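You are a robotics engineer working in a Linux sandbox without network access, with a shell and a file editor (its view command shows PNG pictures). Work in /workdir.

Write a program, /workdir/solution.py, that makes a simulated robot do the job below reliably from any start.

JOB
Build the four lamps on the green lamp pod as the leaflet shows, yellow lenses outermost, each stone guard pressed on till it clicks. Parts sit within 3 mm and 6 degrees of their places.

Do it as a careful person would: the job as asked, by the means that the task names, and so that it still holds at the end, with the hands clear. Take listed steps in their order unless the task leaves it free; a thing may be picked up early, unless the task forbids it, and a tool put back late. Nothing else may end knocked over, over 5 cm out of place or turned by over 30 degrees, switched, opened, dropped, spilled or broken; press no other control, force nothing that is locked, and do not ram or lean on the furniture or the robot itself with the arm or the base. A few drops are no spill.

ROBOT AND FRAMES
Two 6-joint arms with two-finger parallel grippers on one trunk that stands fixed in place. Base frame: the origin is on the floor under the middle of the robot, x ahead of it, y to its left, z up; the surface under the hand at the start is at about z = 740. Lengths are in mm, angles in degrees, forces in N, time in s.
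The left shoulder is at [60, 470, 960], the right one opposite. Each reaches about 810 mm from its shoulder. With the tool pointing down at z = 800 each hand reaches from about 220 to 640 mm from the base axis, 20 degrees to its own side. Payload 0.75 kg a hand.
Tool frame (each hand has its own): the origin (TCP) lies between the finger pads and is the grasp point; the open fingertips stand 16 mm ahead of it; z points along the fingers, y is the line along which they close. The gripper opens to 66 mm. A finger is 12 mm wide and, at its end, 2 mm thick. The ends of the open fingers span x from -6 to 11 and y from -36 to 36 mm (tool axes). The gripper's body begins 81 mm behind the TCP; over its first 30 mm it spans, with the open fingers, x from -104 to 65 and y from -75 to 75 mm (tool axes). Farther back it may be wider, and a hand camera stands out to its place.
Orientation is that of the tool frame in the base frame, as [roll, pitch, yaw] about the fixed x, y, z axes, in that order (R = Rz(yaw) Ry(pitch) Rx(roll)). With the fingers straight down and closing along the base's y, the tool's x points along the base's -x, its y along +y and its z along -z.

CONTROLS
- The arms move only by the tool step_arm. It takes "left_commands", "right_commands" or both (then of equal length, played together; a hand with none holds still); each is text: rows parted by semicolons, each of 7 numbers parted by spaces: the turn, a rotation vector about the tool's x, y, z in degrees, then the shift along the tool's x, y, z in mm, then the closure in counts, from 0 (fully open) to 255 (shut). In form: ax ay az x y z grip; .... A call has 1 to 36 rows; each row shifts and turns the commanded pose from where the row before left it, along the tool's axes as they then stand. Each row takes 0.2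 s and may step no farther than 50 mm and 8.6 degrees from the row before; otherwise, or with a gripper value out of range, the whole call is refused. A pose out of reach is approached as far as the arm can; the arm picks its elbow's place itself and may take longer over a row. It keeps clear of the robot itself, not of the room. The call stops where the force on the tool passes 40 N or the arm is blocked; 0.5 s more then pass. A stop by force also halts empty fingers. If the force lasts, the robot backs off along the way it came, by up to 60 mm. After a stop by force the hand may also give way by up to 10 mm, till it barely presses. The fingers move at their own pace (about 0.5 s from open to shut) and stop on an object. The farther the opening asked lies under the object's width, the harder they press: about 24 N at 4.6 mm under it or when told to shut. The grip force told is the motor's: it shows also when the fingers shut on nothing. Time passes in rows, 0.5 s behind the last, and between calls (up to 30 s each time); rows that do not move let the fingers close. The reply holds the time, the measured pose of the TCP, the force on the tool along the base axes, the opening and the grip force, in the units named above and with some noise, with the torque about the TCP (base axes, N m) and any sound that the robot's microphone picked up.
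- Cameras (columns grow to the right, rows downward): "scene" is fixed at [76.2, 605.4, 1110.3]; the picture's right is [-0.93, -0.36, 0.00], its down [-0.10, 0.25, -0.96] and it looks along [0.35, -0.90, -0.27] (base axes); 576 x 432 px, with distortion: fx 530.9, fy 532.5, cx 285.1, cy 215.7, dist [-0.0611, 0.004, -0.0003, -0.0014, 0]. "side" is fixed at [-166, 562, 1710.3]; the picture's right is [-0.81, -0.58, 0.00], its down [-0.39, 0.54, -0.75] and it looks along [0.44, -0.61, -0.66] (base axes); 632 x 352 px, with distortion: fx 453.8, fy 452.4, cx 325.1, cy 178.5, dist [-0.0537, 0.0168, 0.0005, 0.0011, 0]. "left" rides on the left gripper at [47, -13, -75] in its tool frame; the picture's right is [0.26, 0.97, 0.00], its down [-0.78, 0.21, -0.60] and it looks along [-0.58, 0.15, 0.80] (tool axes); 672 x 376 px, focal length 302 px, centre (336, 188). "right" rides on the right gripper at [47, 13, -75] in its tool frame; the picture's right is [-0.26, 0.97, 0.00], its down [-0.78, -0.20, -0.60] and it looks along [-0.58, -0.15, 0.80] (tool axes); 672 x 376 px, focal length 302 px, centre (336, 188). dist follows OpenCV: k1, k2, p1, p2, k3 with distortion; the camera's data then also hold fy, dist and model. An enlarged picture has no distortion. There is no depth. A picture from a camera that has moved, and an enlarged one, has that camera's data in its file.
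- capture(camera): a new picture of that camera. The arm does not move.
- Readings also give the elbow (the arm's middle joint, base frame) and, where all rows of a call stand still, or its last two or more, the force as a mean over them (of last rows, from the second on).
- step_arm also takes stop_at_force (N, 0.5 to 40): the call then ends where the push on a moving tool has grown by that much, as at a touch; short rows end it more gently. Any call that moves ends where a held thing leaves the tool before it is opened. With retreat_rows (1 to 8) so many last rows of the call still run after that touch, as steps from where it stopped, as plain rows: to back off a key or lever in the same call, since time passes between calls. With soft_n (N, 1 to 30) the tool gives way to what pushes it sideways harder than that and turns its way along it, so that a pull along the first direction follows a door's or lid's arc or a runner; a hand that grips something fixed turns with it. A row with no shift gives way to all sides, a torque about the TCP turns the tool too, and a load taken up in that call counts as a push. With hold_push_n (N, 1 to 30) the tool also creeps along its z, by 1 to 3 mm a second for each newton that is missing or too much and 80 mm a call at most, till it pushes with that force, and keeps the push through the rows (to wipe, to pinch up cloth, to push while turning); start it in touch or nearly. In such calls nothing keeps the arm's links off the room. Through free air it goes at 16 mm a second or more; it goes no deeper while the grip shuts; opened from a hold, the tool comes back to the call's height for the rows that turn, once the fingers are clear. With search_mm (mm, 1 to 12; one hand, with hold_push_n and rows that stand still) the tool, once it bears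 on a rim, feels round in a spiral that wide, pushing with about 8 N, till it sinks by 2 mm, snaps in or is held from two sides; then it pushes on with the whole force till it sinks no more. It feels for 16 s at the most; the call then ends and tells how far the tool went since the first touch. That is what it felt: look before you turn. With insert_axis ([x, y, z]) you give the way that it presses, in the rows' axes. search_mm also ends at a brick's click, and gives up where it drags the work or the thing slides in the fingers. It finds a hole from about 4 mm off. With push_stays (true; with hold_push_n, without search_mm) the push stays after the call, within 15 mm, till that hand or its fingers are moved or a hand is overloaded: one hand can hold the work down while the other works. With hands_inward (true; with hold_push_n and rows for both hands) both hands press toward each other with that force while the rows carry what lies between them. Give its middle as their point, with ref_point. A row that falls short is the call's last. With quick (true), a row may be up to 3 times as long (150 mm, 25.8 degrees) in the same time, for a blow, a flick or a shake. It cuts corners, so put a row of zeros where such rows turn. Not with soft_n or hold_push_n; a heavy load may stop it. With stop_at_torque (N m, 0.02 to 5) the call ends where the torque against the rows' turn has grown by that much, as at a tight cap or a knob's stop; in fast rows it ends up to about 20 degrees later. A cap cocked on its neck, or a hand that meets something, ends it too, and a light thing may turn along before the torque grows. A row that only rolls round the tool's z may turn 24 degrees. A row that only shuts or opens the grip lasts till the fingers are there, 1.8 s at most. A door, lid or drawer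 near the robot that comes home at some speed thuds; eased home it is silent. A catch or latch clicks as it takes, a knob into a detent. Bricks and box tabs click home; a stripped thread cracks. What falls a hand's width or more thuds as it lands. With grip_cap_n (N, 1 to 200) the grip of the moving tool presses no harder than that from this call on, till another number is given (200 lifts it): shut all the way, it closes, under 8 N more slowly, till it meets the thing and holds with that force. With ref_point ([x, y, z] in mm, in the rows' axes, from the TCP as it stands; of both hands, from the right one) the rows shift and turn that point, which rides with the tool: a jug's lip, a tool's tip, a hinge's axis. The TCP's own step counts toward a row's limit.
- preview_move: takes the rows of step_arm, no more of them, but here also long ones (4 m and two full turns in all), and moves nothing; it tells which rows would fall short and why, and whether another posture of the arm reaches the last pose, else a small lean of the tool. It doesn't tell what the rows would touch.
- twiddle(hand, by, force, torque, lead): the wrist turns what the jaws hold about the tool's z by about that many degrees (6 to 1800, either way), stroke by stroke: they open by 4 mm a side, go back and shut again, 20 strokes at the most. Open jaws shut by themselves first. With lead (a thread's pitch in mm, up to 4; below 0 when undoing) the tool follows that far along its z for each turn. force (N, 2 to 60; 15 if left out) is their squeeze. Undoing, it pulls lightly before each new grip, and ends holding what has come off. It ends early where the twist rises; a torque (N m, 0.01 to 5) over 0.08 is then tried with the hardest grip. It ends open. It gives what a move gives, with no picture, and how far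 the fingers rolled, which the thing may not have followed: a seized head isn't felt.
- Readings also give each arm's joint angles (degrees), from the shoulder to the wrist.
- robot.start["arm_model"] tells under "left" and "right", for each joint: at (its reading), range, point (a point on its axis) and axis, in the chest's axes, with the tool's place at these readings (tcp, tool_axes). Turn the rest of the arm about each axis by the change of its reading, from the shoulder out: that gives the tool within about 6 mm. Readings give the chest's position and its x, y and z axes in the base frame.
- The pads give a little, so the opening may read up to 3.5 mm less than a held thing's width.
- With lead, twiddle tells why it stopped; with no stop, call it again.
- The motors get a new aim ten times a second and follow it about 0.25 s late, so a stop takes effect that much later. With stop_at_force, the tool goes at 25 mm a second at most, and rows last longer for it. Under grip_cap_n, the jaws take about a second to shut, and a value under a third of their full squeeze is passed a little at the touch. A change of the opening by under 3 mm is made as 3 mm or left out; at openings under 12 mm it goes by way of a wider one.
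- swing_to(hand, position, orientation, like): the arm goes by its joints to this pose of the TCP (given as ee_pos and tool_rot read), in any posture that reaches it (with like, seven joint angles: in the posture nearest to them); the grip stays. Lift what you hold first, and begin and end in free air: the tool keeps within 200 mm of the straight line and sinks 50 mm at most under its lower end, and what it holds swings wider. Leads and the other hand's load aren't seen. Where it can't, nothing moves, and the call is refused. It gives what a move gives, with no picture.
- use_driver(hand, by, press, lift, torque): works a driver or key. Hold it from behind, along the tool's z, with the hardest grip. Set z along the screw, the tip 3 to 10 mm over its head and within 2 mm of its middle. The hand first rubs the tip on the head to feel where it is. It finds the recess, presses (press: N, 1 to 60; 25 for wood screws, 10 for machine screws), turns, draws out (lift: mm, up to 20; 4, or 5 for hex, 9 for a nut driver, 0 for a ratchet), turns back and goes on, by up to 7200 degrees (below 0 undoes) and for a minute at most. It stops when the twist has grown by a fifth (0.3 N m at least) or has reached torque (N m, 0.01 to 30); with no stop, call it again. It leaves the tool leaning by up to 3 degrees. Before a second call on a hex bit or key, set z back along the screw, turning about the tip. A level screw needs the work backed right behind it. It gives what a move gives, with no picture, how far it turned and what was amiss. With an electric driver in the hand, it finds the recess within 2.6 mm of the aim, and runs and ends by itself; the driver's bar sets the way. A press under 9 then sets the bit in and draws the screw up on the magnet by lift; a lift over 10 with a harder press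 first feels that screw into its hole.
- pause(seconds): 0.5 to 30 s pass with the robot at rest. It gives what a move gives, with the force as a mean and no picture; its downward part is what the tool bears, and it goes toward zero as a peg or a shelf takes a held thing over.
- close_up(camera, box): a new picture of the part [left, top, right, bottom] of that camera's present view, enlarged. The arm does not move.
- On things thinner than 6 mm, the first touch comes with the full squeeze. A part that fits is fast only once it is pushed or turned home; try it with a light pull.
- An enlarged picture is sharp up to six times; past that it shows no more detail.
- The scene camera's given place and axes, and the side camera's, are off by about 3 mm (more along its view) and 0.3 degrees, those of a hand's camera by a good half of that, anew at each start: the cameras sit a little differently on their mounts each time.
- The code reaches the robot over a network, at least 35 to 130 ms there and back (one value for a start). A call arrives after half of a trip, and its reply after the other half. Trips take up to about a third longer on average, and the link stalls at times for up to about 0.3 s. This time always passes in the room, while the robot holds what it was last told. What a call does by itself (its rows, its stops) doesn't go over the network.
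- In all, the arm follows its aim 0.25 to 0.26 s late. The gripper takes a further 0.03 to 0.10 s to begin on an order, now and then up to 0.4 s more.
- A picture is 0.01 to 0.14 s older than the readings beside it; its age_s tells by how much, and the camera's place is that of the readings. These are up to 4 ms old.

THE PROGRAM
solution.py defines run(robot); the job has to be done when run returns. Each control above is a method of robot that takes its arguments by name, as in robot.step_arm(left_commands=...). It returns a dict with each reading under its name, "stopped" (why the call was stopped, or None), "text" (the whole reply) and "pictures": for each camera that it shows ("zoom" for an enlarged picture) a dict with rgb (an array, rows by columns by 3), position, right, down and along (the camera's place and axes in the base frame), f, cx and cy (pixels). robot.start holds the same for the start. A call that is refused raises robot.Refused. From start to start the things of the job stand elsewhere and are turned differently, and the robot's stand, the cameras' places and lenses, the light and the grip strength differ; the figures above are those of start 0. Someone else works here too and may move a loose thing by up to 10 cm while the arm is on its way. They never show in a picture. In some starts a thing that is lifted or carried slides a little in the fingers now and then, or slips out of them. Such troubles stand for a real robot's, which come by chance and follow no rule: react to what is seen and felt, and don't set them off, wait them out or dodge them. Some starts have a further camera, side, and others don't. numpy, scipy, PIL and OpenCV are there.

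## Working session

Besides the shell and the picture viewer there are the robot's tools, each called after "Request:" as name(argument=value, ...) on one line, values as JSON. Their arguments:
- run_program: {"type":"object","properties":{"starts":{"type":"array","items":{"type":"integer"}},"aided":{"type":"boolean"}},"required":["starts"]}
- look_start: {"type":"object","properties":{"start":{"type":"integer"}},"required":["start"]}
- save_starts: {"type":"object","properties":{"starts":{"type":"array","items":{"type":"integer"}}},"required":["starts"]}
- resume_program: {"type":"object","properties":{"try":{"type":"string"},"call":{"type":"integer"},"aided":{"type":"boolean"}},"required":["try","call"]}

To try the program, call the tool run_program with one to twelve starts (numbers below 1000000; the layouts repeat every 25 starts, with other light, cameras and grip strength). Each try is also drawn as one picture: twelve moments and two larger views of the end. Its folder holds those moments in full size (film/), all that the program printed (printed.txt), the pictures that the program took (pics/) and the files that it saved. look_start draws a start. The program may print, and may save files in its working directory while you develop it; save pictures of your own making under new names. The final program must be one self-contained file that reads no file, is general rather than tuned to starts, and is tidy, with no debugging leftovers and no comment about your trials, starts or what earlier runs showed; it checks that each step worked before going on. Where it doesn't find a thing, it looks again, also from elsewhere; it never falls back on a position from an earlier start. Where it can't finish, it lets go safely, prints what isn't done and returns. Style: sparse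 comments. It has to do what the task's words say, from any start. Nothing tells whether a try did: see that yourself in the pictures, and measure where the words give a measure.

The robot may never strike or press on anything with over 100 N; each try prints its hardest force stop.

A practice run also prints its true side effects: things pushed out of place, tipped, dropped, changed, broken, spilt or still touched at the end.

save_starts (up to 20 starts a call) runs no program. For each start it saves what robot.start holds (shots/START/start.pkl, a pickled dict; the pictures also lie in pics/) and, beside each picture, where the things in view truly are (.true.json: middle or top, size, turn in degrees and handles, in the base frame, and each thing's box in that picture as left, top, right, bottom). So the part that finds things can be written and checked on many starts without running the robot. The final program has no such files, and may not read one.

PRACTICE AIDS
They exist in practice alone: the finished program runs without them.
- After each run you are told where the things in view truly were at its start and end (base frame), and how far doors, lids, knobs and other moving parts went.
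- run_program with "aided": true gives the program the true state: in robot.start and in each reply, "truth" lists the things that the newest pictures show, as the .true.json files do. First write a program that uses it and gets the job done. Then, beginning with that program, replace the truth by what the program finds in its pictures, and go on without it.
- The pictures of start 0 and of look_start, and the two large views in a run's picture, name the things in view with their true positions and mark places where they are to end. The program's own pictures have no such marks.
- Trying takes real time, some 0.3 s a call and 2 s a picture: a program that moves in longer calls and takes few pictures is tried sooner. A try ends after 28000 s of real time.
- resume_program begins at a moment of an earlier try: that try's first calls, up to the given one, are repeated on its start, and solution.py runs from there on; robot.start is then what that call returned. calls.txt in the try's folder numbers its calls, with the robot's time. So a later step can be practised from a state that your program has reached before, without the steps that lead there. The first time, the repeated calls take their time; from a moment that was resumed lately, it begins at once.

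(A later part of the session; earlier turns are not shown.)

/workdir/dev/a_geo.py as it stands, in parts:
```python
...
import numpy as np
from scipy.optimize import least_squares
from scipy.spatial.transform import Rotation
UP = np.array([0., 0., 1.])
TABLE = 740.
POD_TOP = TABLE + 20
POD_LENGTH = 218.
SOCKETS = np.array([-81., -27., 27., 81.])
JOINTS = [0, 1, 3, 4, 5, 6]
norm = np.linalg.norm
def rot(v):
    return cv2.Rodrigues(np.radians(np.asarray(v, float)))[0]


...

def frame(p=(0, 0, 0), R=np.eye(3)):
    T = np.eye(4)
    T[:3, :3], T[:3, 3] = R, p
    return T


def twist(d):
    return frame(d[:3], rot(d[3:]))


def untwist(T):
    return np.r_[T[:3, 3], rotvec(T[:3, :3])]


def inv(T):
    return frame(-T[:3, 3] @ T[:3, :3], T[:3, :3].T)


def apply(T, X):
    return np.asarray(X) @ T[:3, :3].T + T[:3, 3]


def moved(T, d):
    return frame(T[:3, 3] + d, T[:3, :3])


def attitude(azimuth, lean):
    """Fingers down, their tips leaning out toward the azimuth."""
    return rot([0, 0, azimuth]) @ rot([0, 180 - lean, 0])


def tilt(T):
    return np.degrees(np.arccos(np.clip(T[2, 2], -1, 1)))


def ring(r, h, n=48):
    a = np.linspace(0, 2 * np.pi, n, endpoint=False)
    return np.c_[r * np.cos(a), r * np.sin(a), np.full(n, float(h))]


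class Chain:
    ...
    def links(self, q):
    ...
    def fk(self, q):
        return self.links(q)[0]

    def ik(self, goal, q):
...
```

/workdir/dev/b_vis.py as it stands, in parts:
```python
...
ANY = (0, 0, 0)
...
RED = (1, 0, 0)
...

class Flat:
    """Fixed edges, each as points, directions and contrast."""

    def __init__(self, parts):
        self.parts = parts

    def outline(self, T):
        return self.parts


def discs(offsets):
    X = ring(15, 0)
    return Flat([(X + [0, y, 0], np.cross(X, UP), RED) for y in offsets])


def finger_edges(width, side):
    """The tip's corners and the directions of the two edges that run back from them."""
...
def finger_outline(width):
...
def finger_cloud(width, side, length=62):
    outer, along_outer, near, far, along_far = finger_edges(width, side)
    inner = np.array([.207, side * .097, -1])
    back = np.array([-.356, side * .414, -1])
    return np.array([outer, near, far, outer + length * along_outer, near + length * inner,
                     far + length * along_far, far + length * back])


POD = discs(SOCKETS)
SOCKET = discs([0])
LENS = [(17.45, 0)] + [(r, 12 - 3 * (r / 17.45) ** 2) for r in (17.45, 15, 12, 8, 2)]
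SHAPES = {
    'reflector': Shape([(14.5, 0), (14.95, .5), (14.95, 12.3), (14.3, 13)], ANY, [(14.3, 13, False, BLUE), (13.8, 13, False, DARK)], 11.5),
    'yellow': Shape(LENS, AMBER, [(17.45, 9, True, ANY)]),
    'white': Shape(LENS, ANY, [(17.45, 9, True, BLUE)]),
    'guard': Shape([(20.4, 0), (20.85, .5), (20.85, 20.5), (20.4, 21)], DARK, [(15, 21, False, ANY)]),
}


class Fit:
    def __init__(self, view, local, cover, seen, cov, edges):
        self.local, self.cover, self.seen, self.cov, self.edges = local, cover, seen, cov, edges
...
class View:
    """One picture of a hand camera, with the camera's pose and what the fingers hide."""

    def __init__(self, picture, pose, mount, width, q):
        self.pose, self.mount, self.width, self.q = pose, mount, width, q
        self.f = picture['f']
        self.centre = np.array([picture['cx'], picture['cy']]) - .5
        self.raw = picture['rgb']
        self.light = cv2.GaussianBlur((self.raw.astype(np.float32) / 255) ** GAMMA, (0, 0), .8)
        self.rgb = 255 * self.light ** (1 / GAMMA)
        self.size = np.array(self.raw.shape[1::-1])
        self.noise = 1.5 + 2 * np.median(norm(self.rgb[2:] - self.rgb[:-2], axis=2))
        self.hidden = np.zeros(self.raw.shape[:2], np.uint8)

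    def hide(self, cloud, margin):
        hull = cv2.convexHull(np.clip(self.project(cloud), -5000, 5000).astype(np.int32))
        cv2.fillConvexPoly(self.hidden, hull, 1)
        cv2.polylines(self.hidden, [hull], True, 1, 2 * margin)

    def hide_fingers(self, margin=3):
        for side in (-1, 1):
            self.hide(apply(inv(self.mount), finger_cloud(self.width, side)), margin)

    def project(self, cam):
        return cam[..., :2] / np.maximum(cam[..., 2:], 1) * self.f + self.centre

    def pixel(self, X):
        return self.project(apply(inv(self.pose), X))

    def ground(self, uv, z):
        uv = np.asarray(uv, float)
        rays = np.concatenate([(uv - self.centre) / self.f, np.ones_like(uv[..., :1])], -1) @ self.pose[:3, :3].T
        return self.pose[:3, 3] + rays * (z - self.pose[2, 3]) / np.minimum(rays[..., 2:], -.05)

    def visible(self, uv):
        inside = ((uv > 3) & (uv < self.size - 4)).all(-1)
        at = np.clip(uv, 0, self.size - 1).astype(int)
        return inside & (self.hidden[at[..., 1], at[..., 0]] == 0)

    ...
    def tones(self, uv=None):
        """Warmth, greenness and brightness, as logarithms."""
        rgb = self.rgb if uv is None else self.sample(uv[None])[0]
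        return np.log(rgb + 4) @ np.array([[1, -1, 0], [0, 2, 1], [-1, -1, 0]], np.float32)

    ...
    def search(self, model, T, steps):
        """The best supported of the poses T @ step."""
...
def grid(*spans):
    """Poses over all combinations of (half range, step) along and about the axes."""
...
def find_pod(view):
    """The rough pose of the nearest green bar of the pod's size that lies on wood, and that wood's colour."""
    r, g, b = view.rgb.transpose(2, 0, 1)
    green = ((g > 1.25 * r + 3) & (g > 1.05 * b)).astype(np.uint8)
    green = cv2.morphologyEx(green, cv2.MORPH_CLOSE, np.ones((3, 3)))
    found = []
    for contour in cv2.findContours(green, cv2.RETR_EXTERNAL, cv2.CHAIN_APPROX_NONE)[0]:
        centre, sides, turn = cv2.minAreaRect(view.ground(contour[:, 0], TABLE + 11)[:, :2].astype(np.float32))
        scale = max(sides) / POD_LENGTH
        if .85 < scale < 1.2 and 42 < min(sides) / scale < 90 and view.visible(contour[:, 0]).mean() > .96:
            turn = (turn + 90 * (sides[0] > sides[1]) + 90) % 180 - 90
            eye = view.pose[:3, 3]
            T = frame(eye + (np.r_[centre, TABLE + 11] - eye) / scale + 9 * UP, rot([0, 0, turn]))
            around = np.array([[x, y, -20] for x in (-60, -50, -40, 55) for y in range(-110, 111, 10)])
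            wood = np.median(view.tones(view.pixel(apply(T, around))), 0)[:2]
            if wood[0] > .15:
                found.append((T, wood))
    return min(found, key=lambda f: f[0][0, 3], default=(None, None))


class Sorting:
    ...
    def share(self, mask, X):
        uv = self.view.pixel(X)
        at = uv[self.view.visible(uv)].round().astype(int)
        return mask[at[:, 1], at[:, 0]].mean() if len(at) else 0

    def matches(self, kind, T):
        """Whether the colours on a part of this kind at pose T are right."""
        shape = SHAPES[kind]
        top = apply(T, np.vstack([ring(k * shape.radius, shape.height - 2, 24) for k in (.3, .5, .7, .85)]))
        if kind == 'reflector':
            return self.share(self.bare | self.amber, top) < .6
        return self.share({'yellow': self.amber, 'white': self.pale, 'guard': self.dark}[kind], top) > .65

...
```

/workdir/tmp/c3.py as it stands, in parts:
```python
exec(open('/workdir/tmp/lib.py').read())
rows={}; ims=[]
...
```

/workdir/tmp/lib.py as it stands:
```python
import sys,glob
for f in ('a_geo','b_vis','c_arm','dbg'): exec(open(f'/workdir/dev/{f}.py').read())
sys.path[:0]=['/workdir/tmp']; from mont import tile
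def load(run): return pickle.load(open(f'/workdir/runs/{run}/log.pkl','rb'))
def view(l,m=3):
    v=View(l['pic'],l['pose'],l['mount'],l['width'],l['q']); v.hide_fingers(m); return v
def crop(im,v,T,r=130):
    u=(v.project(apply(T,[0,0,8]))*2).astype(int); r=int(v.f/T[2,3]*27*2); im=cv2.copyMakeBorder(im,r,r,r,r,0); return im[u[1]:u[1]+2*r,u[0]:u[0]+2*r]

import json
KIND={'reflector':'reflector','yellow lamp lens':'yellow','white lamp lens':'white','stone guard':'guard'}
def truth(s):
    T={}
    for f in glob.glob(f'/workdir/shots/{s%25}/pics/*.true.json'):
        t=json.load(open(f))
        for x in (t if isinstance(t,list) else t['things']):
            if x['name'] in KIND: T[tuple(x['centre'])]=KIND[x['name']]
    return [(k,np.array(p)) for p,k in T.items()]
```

View /workdir/tmp/a.png

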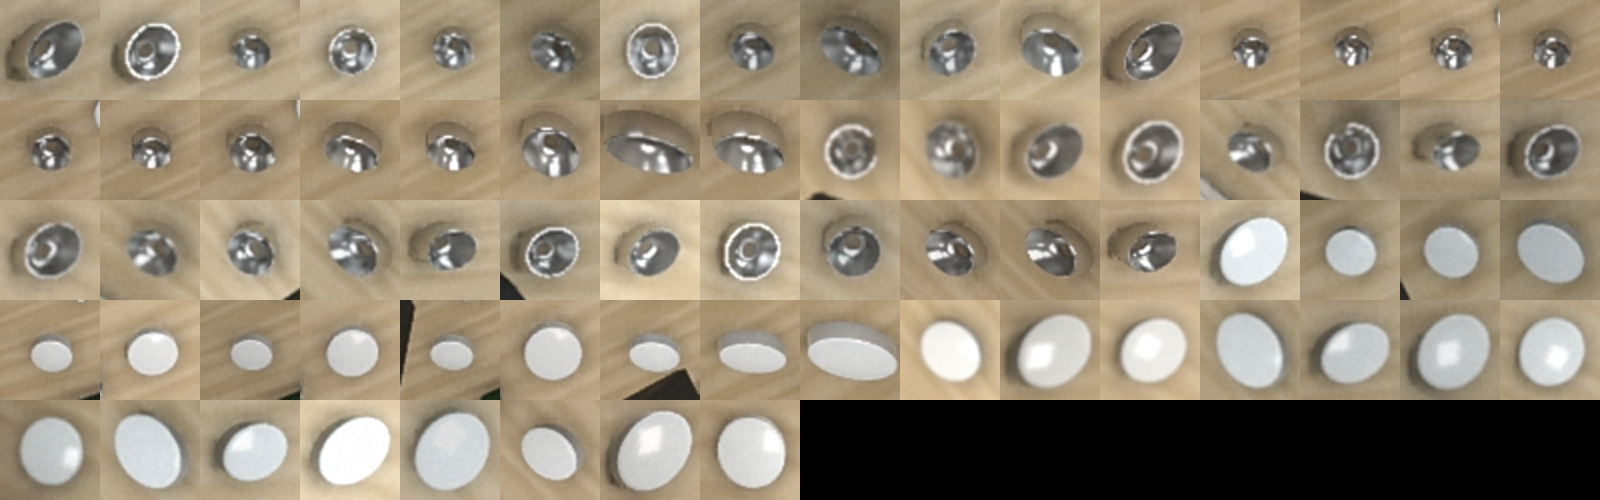

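```bash
cd /workdir && python - <<'E'
s=open('dev/b_vis.py').read()
i=s.index('    def matches(self, kind, T):')
s=s[:i]+'''    def kind_at(self, T):
        """What the colours say that a part at pose T is."""
        top = apply(T, np.vstack([ring(r, 11, 24) for r in (3, 6, 9, 12)]))
        if self.share(self.amber, top) > .65:
            return 'yellow'
        if self.share(self.dark, top) > .65:
            return 'guard'
        bright = self.view.tones(self.view.pixel(top))[:, 2]
        pale, mottled = self.share(self.pale, top), np.median(abs(bright - np.roll(bright, 3))) > .05
        return 'reflector' if mottled and pale > .3 else 'white' if pale > .8 else None

    def blobs(self):
        """Where on the table patches of about a part's size lie."""
        view, found = self.view, []
        for mask in (~self.bare, self.amber, self.dark, self.pale):
            mask = cv2.morphologyEx((mask & (view.hidden == 0)).astype(np.uint8), cv2.MORPH_CLOSE, np.ones((3, 3)))
            for contour in cv2.findContours(mask, cv2.RETR_LIST, cv2.CHAIN_APPROX_NONE)[0]:
                centre, sides, _ = cv2.minAreaRect(view.ground(contour[:, 0], TABLE + 9)[:, :2].astype(np.float32))
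                if min(sides) > 20 and max(sides) < 80 and all(norm(centre - p[:2]) > 8 for p in found):
                    found.append(np.r_[centre, TABLE])
        return found

    def identify(self, p):
        """The kind and place of the loose part near p, or None."""
        view, kind = self.view, self.kind_at(frame(p))
        if kind:
            shape = SHAPES[kind]
            start = view.search(shape, inv(view.pose) @ frame(p), grid((6, 1), (6, 1)))
            fit = view.fit(shape, start, [5, 5, 5, 1, 1, .01], ranges=(3, 2, 1.5))
            outlined = fit.cover > (.27 if kind == 'reflector' else .55) and fit.seen > .75
            if outlined and self.share(self.bare, fit.p + ring(shape.radius + 14, 4)) > .6:
                return kind, fit.p
'''
s=s.replace('''POD = discs(SOCKETS)
SOCKET = discs([0])
''','')
s=s.replace('''def discs(offsets):
    X = ring(15, 0)
    return Flat([(X + [0, y, 0], np.cross(X, UP), RED) for y in offsets])


''','''class Lamps:
    """The pod's four places, each showing what was last put on it."""

    def __init__(self, tops):
        self.tops = tops

    def outline(self, T):
        parts = []
        for y, kind in zip(SOCKETS, self.tops):
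            offset = np.array([0, y, SEAT[kind]])
            parts += [(X + offset, along, contrast) for X, along, contrast in SHAPES[kind].outline(T @ frame(offset))]
        return parts


''')
s=s.replace('''SHAPES = {
''','''SHAPES = {
    'socket': Flat([(ring(15, 0), np.cross(ring(15, 0), UP), RED)]),
''')
s=s.replace('''[(15, 21, False, ANY)]),
}
''','''[(15, 21, False, ANY)]),
}
# Heights of the parts' bases over the pod's top, and of the rims that the next part has to pass.
SEAT = {'socket': 0, 'reflector': 0, 'yellow': 6.5, 'white': 6.5, 'guard': 0}
RIM = {'socket': 9, 'reflector': 13, 'yellow': 15.5, 'white': 15.5}
''')
s=s.replace('''class Flat:
    """Fixed edges, each as points, directions and contrast."""
''','''class Flat:
    """Fixed edges, each as points, directions and contrast."""

    radius, height = 5, 10
''')
open('dev/b_vis.py','w').write(s)
E
cat > dev/c_arm.py <<'E'


class Upset(Exception):
    """A step did not go as meant and has to be tried anew."""


def block(*spans):
    return np.stack(np.meshgrid(*[np.linspace(*span) for span in spans]), -1).reshape(-1, 3)


def hand_cloud(width):
    """Points on the fingers, the rail, the camera and the bracket."""
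    fingers = [finger_cloud(width, side, length)[3:] for side in (-1, 1) for length in range(0, 67, 5)]
    return np.vstack(fingers + [block((-35, 35, 4), (-75, 75, 9), (-111, -81, 2)), block((38, 65, 3), (-30, 30, 4), (-95, -68, 2)),
                                block((-104, -50, 3), (-28, 28, 3), (-150, -98, 2))])


def fingertip(lean):
    """The middle between the lowest corners of the fingertips."""
    return np.array([np.clip(3.5 + lean, -1.3, 8.35), 0, 15.7])


class Arm:
    """Moves one arm in a frame that is calibrated on what its camera sees."""

    STIFFNESS = np.array([43, 245, 227, 78, 37, 10.4])
    FRICTION = np.array([.35, .8, .3, .1, .1, .3])
    LAG = np.array([.3, 0, -.5, 0, 0, 0])
    MIDDLE = np.array([0, 30, 75, 0, 65, 0.])
    # Joint offsets, joint gains, shift of the whole arm, shift and turn of the hand.
    SIGMA = np.r_[[3.] * 6, [.01] * 6, 1, 1, 4, 1, 1, 1, .2, .2, .2]

    def __init__(self, robot, side):
        self.robot, self.side = robot, side
        self.sign = 1 if side == 'right' else -1
        self.chain = Chain(robot.start['arm_model'][side], np.array(robot.start['chest position']))
        self.shoulder = self.chain.points[1]
        self.clicks = 0
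        self.read(robot.start)
        self.command, self.grip, self.lag = self.reading.copy(), 0, self.LAG.copy()
        self.stated_mount = inv(self.reading) @ self.camera_of(robot.start['pictures'][side])
        self.mount = frame([47.1, 12.5 * self.sign, -75.5], euler([-36.6, 0, 90 + 14.85 * self.sign]))
        self.model, self.sights, self.wood = np.zeros(21), [], None
        self.kind = self.held = None
        self.home = frame([280, -450 * self.sign, 940], attitude(0, 0))

    @staticmethod
    def camera_of(picture):
        R = Rotation.from_matrix(np.array([picture['right'], picture['down'], picture['along']]).T).as_matrix()
        return frame(picture['position'], R)

    def read(self, reply):
        key = self.side + '_'
        self.reading = frame(reply[key + 'ee_pos'], euler(reply[key + 'tool_rot']))
        self.q = self.chain.ik(self.reading, np.array(reply[key + 'joint angles'])[JOINTS])
        self.width, self.force = reply[key + 'width'], np.array(reply[key + 'force'])
        self.clicks += 'snap' in str(reply.get('heard'))

    def true_pose(self, q, model=None):
        m = self.model if model is None else model
        return moved(self.chain.fk(q + m[:6] + m[6:12] * (q - self.MIDDLE)), m[12:15]) @ twist(m[15:21])

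    @property
    def pose(self):
        return self.true_pose(self.q)

    def azimuth(self, p):
        return np.degrees(np.arctan2(p[1] - self.shoulder[1], p[0] - self.shoulder[0]))

    def joints_for(self, T):
        m, az = self.model, self.azimuth(T[:3, 3])
        turn = (az - heading(T) + 180) % 360 - 180
        q = self.chain.ik(moved(T @ inv(twist(m[15:])), -m[12:15]), [self.sign * az, 25, 85, 0, 70, self.sign * turn])
        return (q - m[:6] + m[6:12] * self.MIDDLE) / (1 + m[6:12])

    def margin(self, T):
        """How many degrees the joints keep from their limits at this pose; negative if out of reach."""
        q = self.joints_for(T)
        if norm(untwist(inv(T) @ self.true_pose(q))) > .5:
            return -99
        return min((q - self.chain.range[:, 0]).min(), (self.chain.range[:, 1] - q).min(), q[2] - 8, q[4] - 12)

    def aim_for(self, T):
        return self.chain.fk(self.joints_for(T) + self.lag)

    def send(self, commands, hold=0, step=40):
        """Play commanded poses, in the frame of the readings."""
        rows = []
        for T in commands:
            d = untwist(inv(self.command) @ T)
            n = int(max(1, np.ceil(norm(d[:3]) / step), np.ceil(norm(d[3:]) / 8)))
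            rows += [[*d[3:] / n, *d[:3] @ rot(d[3:] * i / n) / n] for i in range(n)]
            self.command = T
        rows += [[0] * 6] * hold
        for i in range(0, len(rows), 36):
            text = ';'.join(' '.join('%.4f' % v for v in row) + ' %d' % self.grip for row in rows[i:i + 36])
            reply = self.robot.step_arm(**{self.side + '_commands': text})
            self.read(reply)
            if reply['stopped']:
                self.command = self.reading
                raise Upset('%s arm stopped: %s' % (self.side, reply['stopped']))

    def go(self, *poses, **options):
        self.send([self.aim_for(T) for T in poses], **options)

    def shift(self, d, **options):
        self.send([moved(self.command, d)], **options)

    def set_grip(self, width):
        self.grip = int(np.clip(round(255 * (1 - width / 66)), 0, 255))

    def open_to(self, width):
        self.set_grip(width)
        self.send([], hold=5)

    def rise(self, height):
        """Go straight up, first turning each joint's friction round."""
        T = self.pose
        first = self.joints_for(moved(T, 8 * UP)) - self.q
        usual = np.sign(self.joints_for(moved(T, spin(self.azimuth(T[:3, 3])) @ [4, 4, -4])) - self.q)
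        lag = self.lag + self.FRICTION * (np.clip(first / .2, -1, 1) - usual)
        self.send([self.chain.fk(self.joints_for(moved(T, h * UP)) + lag) for h in (0, 2, 5, 9, 15, 25, height) if h <= height])

    def run_up(self, T):
        """The way by which a glide comes to T, per unit."""
        return spin(self.azimuth(T[:3, 3])) @ [-8, -8, 8]

    def glide(self, command):
        """End on a command with every joint moving its usual way, so that friction leaves the same lag each time."""
        back = self.run_up(command)
        path = [moved(self.command, 18 * UP)] if norm(self.command[:3, 3] - command[:3, 3]) < 25 else []
        path += [moved(command, 1.5 * back + 8 * UP)] + [moved(command, k * back) for k in (1.5, 1, .6, .35, .2, .1, .05, 0)]
        self.send(path, hold=2)
        self.lag += .5 * (np.clip(self.chain.ik(command, self.q) - self.q, self.LAG - 1.5, self.LAG + 1.5) - self.lag)

    def settle(self, T, point=(0, 0, 0), tolerance=1.5):
        """Bring a point of the tool to where it lies at pose T."""
        command = self.aim_for(T)
        for _ in range(4):
            self.glide(command)
            error = apply(T, point) - apply(self.pose, point)
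            if norm(error[:2]) < tolerance and abs(error[2]) < 2 * tolerance:
                return
            command = moved(command, np.clip(error, -8, 8))
        if norm(error) > 4:
            raise Upset('the hand did not reach its place')

    def bearing(self, T, point, push):
        """The command with which the soft joints, held at pose T, push a point of the tool down."""
        q = self.joints_for(T)
        tool, axes, points = self.chain.links(q)
        torque = np.cross(axes, (apply(tool, point) - points) / 1000) @ (-push * UP)
        return self.chain.fk(q + self.lag + np.degrees(torque / self.STIFFNESS))

    def look(self, at=None, zoom=1.):
        """A picture, or an enlarged one round a point."""
        if at is None:
            picture = self.robot.capture(camera=self.side)['pictures'][self.side]
        else:
            cam = apply(inv(self.pose @ self.mount), at)
            full, half = np.array([672, 376]), np.array([336, 188]) / max(zoom, 1)
            centre = np.clip(cam[:2] / cam[2] * 301.5 + full / 2, half, full - half)
            box = [int(round(v)) for v in np.r_[centre - half, centre + half]]
            picture = self.robot.close_up(camera=self.side, box=box)['pictures']['zoom']
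        self.q = self.chain.ik(self.camera_of(picture) @ inv(self.stated_mount), self.q)
        view = View(picture, self.pose @ self.mount, self.q)
        for side in (-1, 1):
            view.hide(apply(inv(self.mount), finger_cloud(self.width, side)), 3)
        return view

    def viewpoint(self, target, distance, azimuth, lean, above):
        """The tool's pose that shows the target so many degrees above the picture's middle."""
        R = attitude(azimuth, lean)
        ray = np.array([0, -np.sin(np.radians(above)), np.cos(np.radians(above))]) * distance
        return frame(target - R @ apply(self.mount, ray), R)

    def measure_mount(self):
        """Find from the open fingers how the camera sits on the hand."""
        view, model, prior = self.look(), finger_outline(self.width), inv(self.mount)
        view.hidden[:] = 0
        fit = view.fit(model, prior, [2, 2, 2, .12, .12, .12], view.search(model, prior, grid((5, .5), (5, .5), (6, 1.5))))
        if fit.cover > .6:
            self.mount = inv(fit.local)
        return fit.cover > .6

    def calibrate(self, view, fit, pod, free):
        """Fit the joints' errors, and the pod's place if free, to all sightings of it. Returns the pod's pose."""
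        cov = fit.cov * .25 + np.diag([.3, .3, .3, .15, .15, .15]) ** 2
        self.sights.append((view.q, fit.local, np.linalg.cholesky(np.linalg.inv(cov)).T))

        def place(x):
            return pod @ twist([x[21], x[22], 0, 0, 0, x[23]])

        def errors(x):
            out = [x[:21] / self.SIGMA, x[21:] / ([50, 50, 10] if free else [.5, .5, .2])]
            for q, local, root in self.sights:
                out.append(root @ untwist(inv(self.true_pose(q, x[:21]) @ self.mount @ local) @ place(x)))
            return np.concatenate(out)

        x = least_squares(errors, np.r_[self.model, 0, 0, 0], x_scale=np.r_[self.SIGMA, 3, 3, 1], loss='soft_l1', f_scale=2, max_nfev=25).x
        self.model = x[:21]
        return place(x) if free else pod
E
cat > dev/d_map.py <<'E'


class Part:
    def __init__(self, kind, p):
        self.kind, self.p, self.misses = kind, p, 0


class Table:
    """What is known of the table: where it is bare, the loose parts, and the pod with its lamps."""

    STEP = 5
    PLATFORM_FRONT, PLATFORM_HEIGHT = 175, 90

    def __init__(self, pod):
        self.pod, self.tops, self.parts = pod, ['socket'] * 4, []
        self.origin = np.array([100, pod[1, 3] - 560, TABLE])
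        shape = (int(pod[0, 3] + 150) // self.STEP, 1160 // self.STEP)
        self.cells = self.origin + self.STEP * np.dstack([*np.indices(shape), np.zeros(shape)])
        self.bare = np.zeros(shape, bool)
        self.measure_room()

    def socket(self, k):
        return apply(self.pod, [0, SOCKETS[k], 0])

    def off_pod(self, X):
        local = apply(inv(self.pod), X)
        return np.maximum(abs(local[..., :2]) - [25, POD_LENGTH / 2], 0)

    def in_work_area(self, X):
        d = X - self.pod[:3, 3]
        return (X[..., 0] > self.PLATFORM_FRONT) & (d[..., 0] < 120) & (abs(d[..., 1]) < 400)

    def note(self, sorting):
        view = sorting.view
        self.parts = [part for part in self.parts if not view.visible(view.pixel(part.p + ring(12, 5, 8))).all()
                      or sorting.share(sorting.bare, part.p + ring(7, 7)) < .7]
        for p in sorting.blobs():
            found = self.in_work_area(p) and norm(self.off_pod(p)) > 8 and sorting.identify(p)
            if found:
                self.parts = [part for part in self.parts if norm((part.p - found[1])[:2]) > 20] + [Part(*found)]
        clear = sorting.bare.astype(np.uint8)
        for cloud in [part.p + 1.25 * SHAPES[part.kind].cloud for part in self.parts] + [apply(self.pod, block((-42, 42, 2), (-116, 116, 2), (-20, 12, 2)))]:
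            cv2.fillConvexPoly(clear, view.hull(apply(inv(view.pose), cloud)), 1)
        uv = view.pixel(self.cells)
        at = np.clip(uv, 0, view.size - 1).astype(int)
        self.bare |= view.visible(uv) & (clear[at[..., 1], at[..., 0]] > 0)

    def measure_room(self):
        """Distances from whatever is not table. Behind the pod that is taken to rise like the leaflets."""
        x = self.cells[..., 0]
        unknown = binary_opening(~self.bare, np.ones((2, 2)))
        behind = x - np.maximum.accumulate(np.where(unknown, self.pod[0, 3] + 45, np.maximum(x, self.pod[0, 3] + 45)))
        height = unknown * np.clip(2.9 * behind, 50, 280)
        gap = (np.cumsum(self.bare, 0) == 0) & (x < self.cells[self.bare][:, 0].min(initial=np.inf) + 20) & self.bare.any(0)
        height[gap] = 0
        height[x <= self.PLATFORM_FRONT] = self.PLATFORM_HEIGHT
        solid = (self.STEP * np.arange(70) <= height[..., None]) & (height[..., None] > 0)
        self.room = distance_transform_edt(~solid) * self.STEP

    def clearance(self, X, but=None):
        """The least distance of points from things, leaving out a loose part, or a lamp and the pod."""
        gaps = [map_coordinates(self.room, ((X - self.origin) / self.STEP).T, order=1, mode='nearest').min() - 5]
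        stands = [(part.kind, part.p) for part in self.parts if part is not but]
        stands += [(kind, self.socket(k) + SEAT[kind] * UP) for k, kind in enumerate(self.tops) if k != but]
        for kind, p in stands:
            beside, over = norm(X[:, :2] - p[:2], axis=1) - SHAPES[kind].radius, X[:, 2] - p[2] - SHAPES[kind].height
            gaps.append(np.maximum(beside, over).min())
        if but not in range(4):
            gaps.append(np.maximum(norm(self.off_pod(X), axis=1), X[:, 2] - POD_TOP).min())
        return min(gaps)

    def free_spots(self, near):
        """Places to set a part down, nearest first."""
        inner = distance_transform_edt(self.bare)[::4, ::4] * self.STEP > 45
        spots = [p for p in self.cells[::4, ::4][inner] if self.in_work_area(p) and self.clearance(p[None]) > 45]
        return sorted(spots, key=lambda p: norm(p - near))
E
python - <<'E'
s=open('/workdir/dev/a_geo.py').read()
s=s.replace("from scipy.optimize","from scipy.ndimage import binary_opening, distance_transform_edt, map_coordinates\nfrom scipy.optimize")
s=s.replace('''def frame(p=''','''def spin(angle):
    return rot([0, 0, angle])


def euler(angles):
    return Rotation.from_euler('xyz', angles, degrees=True).as_matrix()


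def frame(p=''')
s=s.replace("return rot([0, 0, azimuth]) @ rot([0, 180 - lean, 0])","return spin(azimuth) @ rot([0, 180 - lean, 0])")
s=s.replace('''def tilt(T):''','''def heading(T):
    return np.degrees(np.arctan2(-T[0, 1], T[1, 1]))


def tilt(T):''')
open('/workdir/dev/a_geo.py','w').write(s)
s=open('/workdir/dev/b_vis.py').read()
s=s.replace('''    def __init__(self, picture, pose, mount, width, q):
        self.pose, self.mount, self.width, self.q = pose, mount, width, q''','''    def __init__(self, picture, pose, q):
        self.pose, self.q = pose, q''')
s=s.replace('''    def hide(self, cloud, margin):
        hull = cv2.convexHull(np.clip(self.project(cloud), -5000, 5000).astype(np.int32))
''','''    def hull(self, cloud):
        return cv2.convexHull(np.clip(self.project(cloud), -5000, 5000).astype(np.int32))

    def hide(self, cloud, margin):
        hull = self.hull(cloud)
''')
s=s.replace('''    def hide_fingers(self, margin=3):
        for side in (-1, 1):
            self.hide(apply(inv(self.mount), finger_cloud(self.width, side)), margin)

''','')
s=s.replace("rot([0, 0, turn])","spin(turn)")
open('/workdir/dev/b_vis.py','w').write(s)
s=open('/workdir/tmp/lib.py').read()
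s=s.replace("('a_geo','b_vis','c_arm','dbg')","('a_geo','b_vis','c_arm','d_map','e_job','dbg')")
s=s.replace("    v=View(l['pic'],l['pose'],l['mount'],l['width'],l['q']); v.hide_fingers(m); return v","""    v=View(l['pic'],l['pose'],l['q'])
    for side in (-1,1): v.hide(apply(inv(l['mount']),finger_cloud(l['width'],side)),m)
    return v""")
open('/workdir/tmp/lib.py','w').write(s)
E
touch dev/e_job.py
cat > tmp/r1.py <<'E'
exec(open('/workdir/tmp/lib.py').read())
class Rb: start=pickle.load(open('/workdir/shots/0/start.pkl','rb'))
A=Arm(Rb,'right')
print(A.chain.range.T)
import time; t=time.time()
for z in (755,780,830):
  print('z',z,'   ',' '.join('%3d'%l for l in range(-30,51,5)))
  for r in (210,250,300,350,400,450,500,550,600,630,660,690,720):
    print('%8d '%r,' '.join('%3d'%max(A.margin(frame([60+r*.866,-470+r*.5,z],attitude(30,l))),-9) for l in range(-30,51,5)))
print((time.time()-t)/(3*13*17))
E
python tmp/r1.py
```

```text
[[-175. -104.    2. -175. -105. -175.]
 [ 175.   70.  178.  175.  126.  175.]]
z 755     -30 -25 -20 -15 -10  -5   0   5  10  15  20  25  30  35  40  45  50
     210   42  36  30  24  18  12   5  -1  -9  -9  -9  -9  -9  -9  -9  -9  -9
     250   39  41  35  29  23  16   9   2  -4  -9  -9  -9  -9  -9  -9  -9  -9
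     300   34  37  40  35  29  22  15   8   1  -6  -9  -9  -9  -9  -9  -9  -9
     350   28  31  34  37  35  28  21  14   7   0  -8  -9  -9  -9  -9  -9  -9
     400   21  24  27  30  33  35  27  20  13   5  -2  -9  -9  -9  -9  -9  -9
     450   12  16  20  23  26  29  32  27  19  11   3  -4  -9  -9  -9  -9  -9
     500   -4   3   9  14  18  21  24  27  26  18  10   2  -5  -9  -9  -9  -9
     550   -9  -9  -9  -3   5  10  15  18  21  24  18   9   1  -6  -9  -9  -9
     600   -9  -9  -9  -9  -9  -9  -1   6  11  14  17  18   9   1  -7  -9  -9
     630   -9  -9  -9  -9  -9  -9  -9  -9   0   7  11  14  15   6  -1  -9  -9
     660   -9  -9  -9  -9  -9  -9  -9  -9  -9  -9   1   6   9  12   4  -4  -9
     690   -9  -9  -9  -9  -9  -9  -9  -9  -9  -9  -9  -9   0   4   7   1  -6
     720   -9  -9  -9  -9  -9  -9  -9  -9  -9  -9  -9  -9  -9  -9  -2   0   0
z 780     -30 -25 -20 -15 -10  -5   0   5  10  15  20  25  30  35  40  45  50
     210   46  41  35  30  24  18  12   5  -1  -9  -9  -9  -9  -9  -9  -9  -9
     250   43  45  40  34  28  22  15   9   1  -5  -9  -9  -9  -9  -9  -9  -9
     300   38  41  44  39  33  27  20  13   6   0  -8  -9  -9  -9  -9  -9  -9
     350   31  34  38  40  39  32  25  18  11   4  -3  -9  -9  -9  -9  -9  -9
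     400   24  27  31  34  36  38  31  24  17   9   1  -6  -9  -9  -9  -9  -9
     450   15  19  22  26  29  32  35  30  23  15   7   0  -8  -9  -9  -9  -9
     500   -1   6  12  16  20  24  27  30  29  21  13   5  -2  -9  -9  -9  -9
     550   -9  -9  -9  -1   7  13  17  21  24  26  21  12   4  -3  -9  -9  -9
     600   -9  -9  -9  -9  -9  -9   0   8  13  17  20  21  12   3  -4  -9  -9
     630   -9  -9  -9  -9  -9  -9  -9  -9   3   9  13  16  18   9   0  -7  -9
     660   -9  -9  -9  -9  -9  -9  -9  -9  -9  -9   4   9  12  14   6  -2  -9
     690   -9  -9  -9  -9  -9  -9  -9  -9  -9  -9  -9  -7   3   7  10   3  -4
     720   -9  -9  -9  -9  -9  -9  -9  -9  -9  -9  -9  -9  -9  -8   0   4   2
z 830     -30 -25 -20 -15 -10  -5   0   5  10  15  20  25  30  35  40  45  50
     210   48  45  42  39  36  31  26  20  15   9   2  -4  -9  -9  -9  -9  -9
     250   51  54  49  44  39  33  27  21  15   9   2  -5  -9  -9  -9  -9  -9
     300   45  48  51  48  42  36  30  24  17  11   3  -3  -9  -9  -9  -9  -9
     350   37  41  44  47  47  41  34  28  21  14   6   0  -8  -9  -9  -9  -9
     400   29  33  36  39  42  45  39  32  25  18  10   3  -4  -9  -9  -9  -9
     450   19  23  27  31  34  37  40  37  30  23  15   7   0  -8  -9  -9  -9
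     500    2  10  16  21  25  28  32  35  36  28  21  13   5  -2  -9  -9  -9
     550   -9  -9  -9   0  11  17  21  25  29  32  27  19  11   3  -5  -9  -9
     600   -9  -9  -9  -9  -9  -9   2  12  17  21  25  27  18  10   1  -6  -9
     630   -9  -9  -9  -9  -9  -9  -9  -9   6  13  18  21  23  14   6  -2  -9
     660   -9  -9  -9  -9  -9  -9  -9  -9  -9  -9   7  13  17  20  11   2  -5
     690   -9  -9  -9  -9  -9  -9  -9  -9  -9  -9  -9  -9   7  12  15   8   0
     720   -9  -9  -9  -9  -9  -9  -9  -9  -9  -9  -9  -9  -9  -9   5   9   7
0.00464026169179971
```

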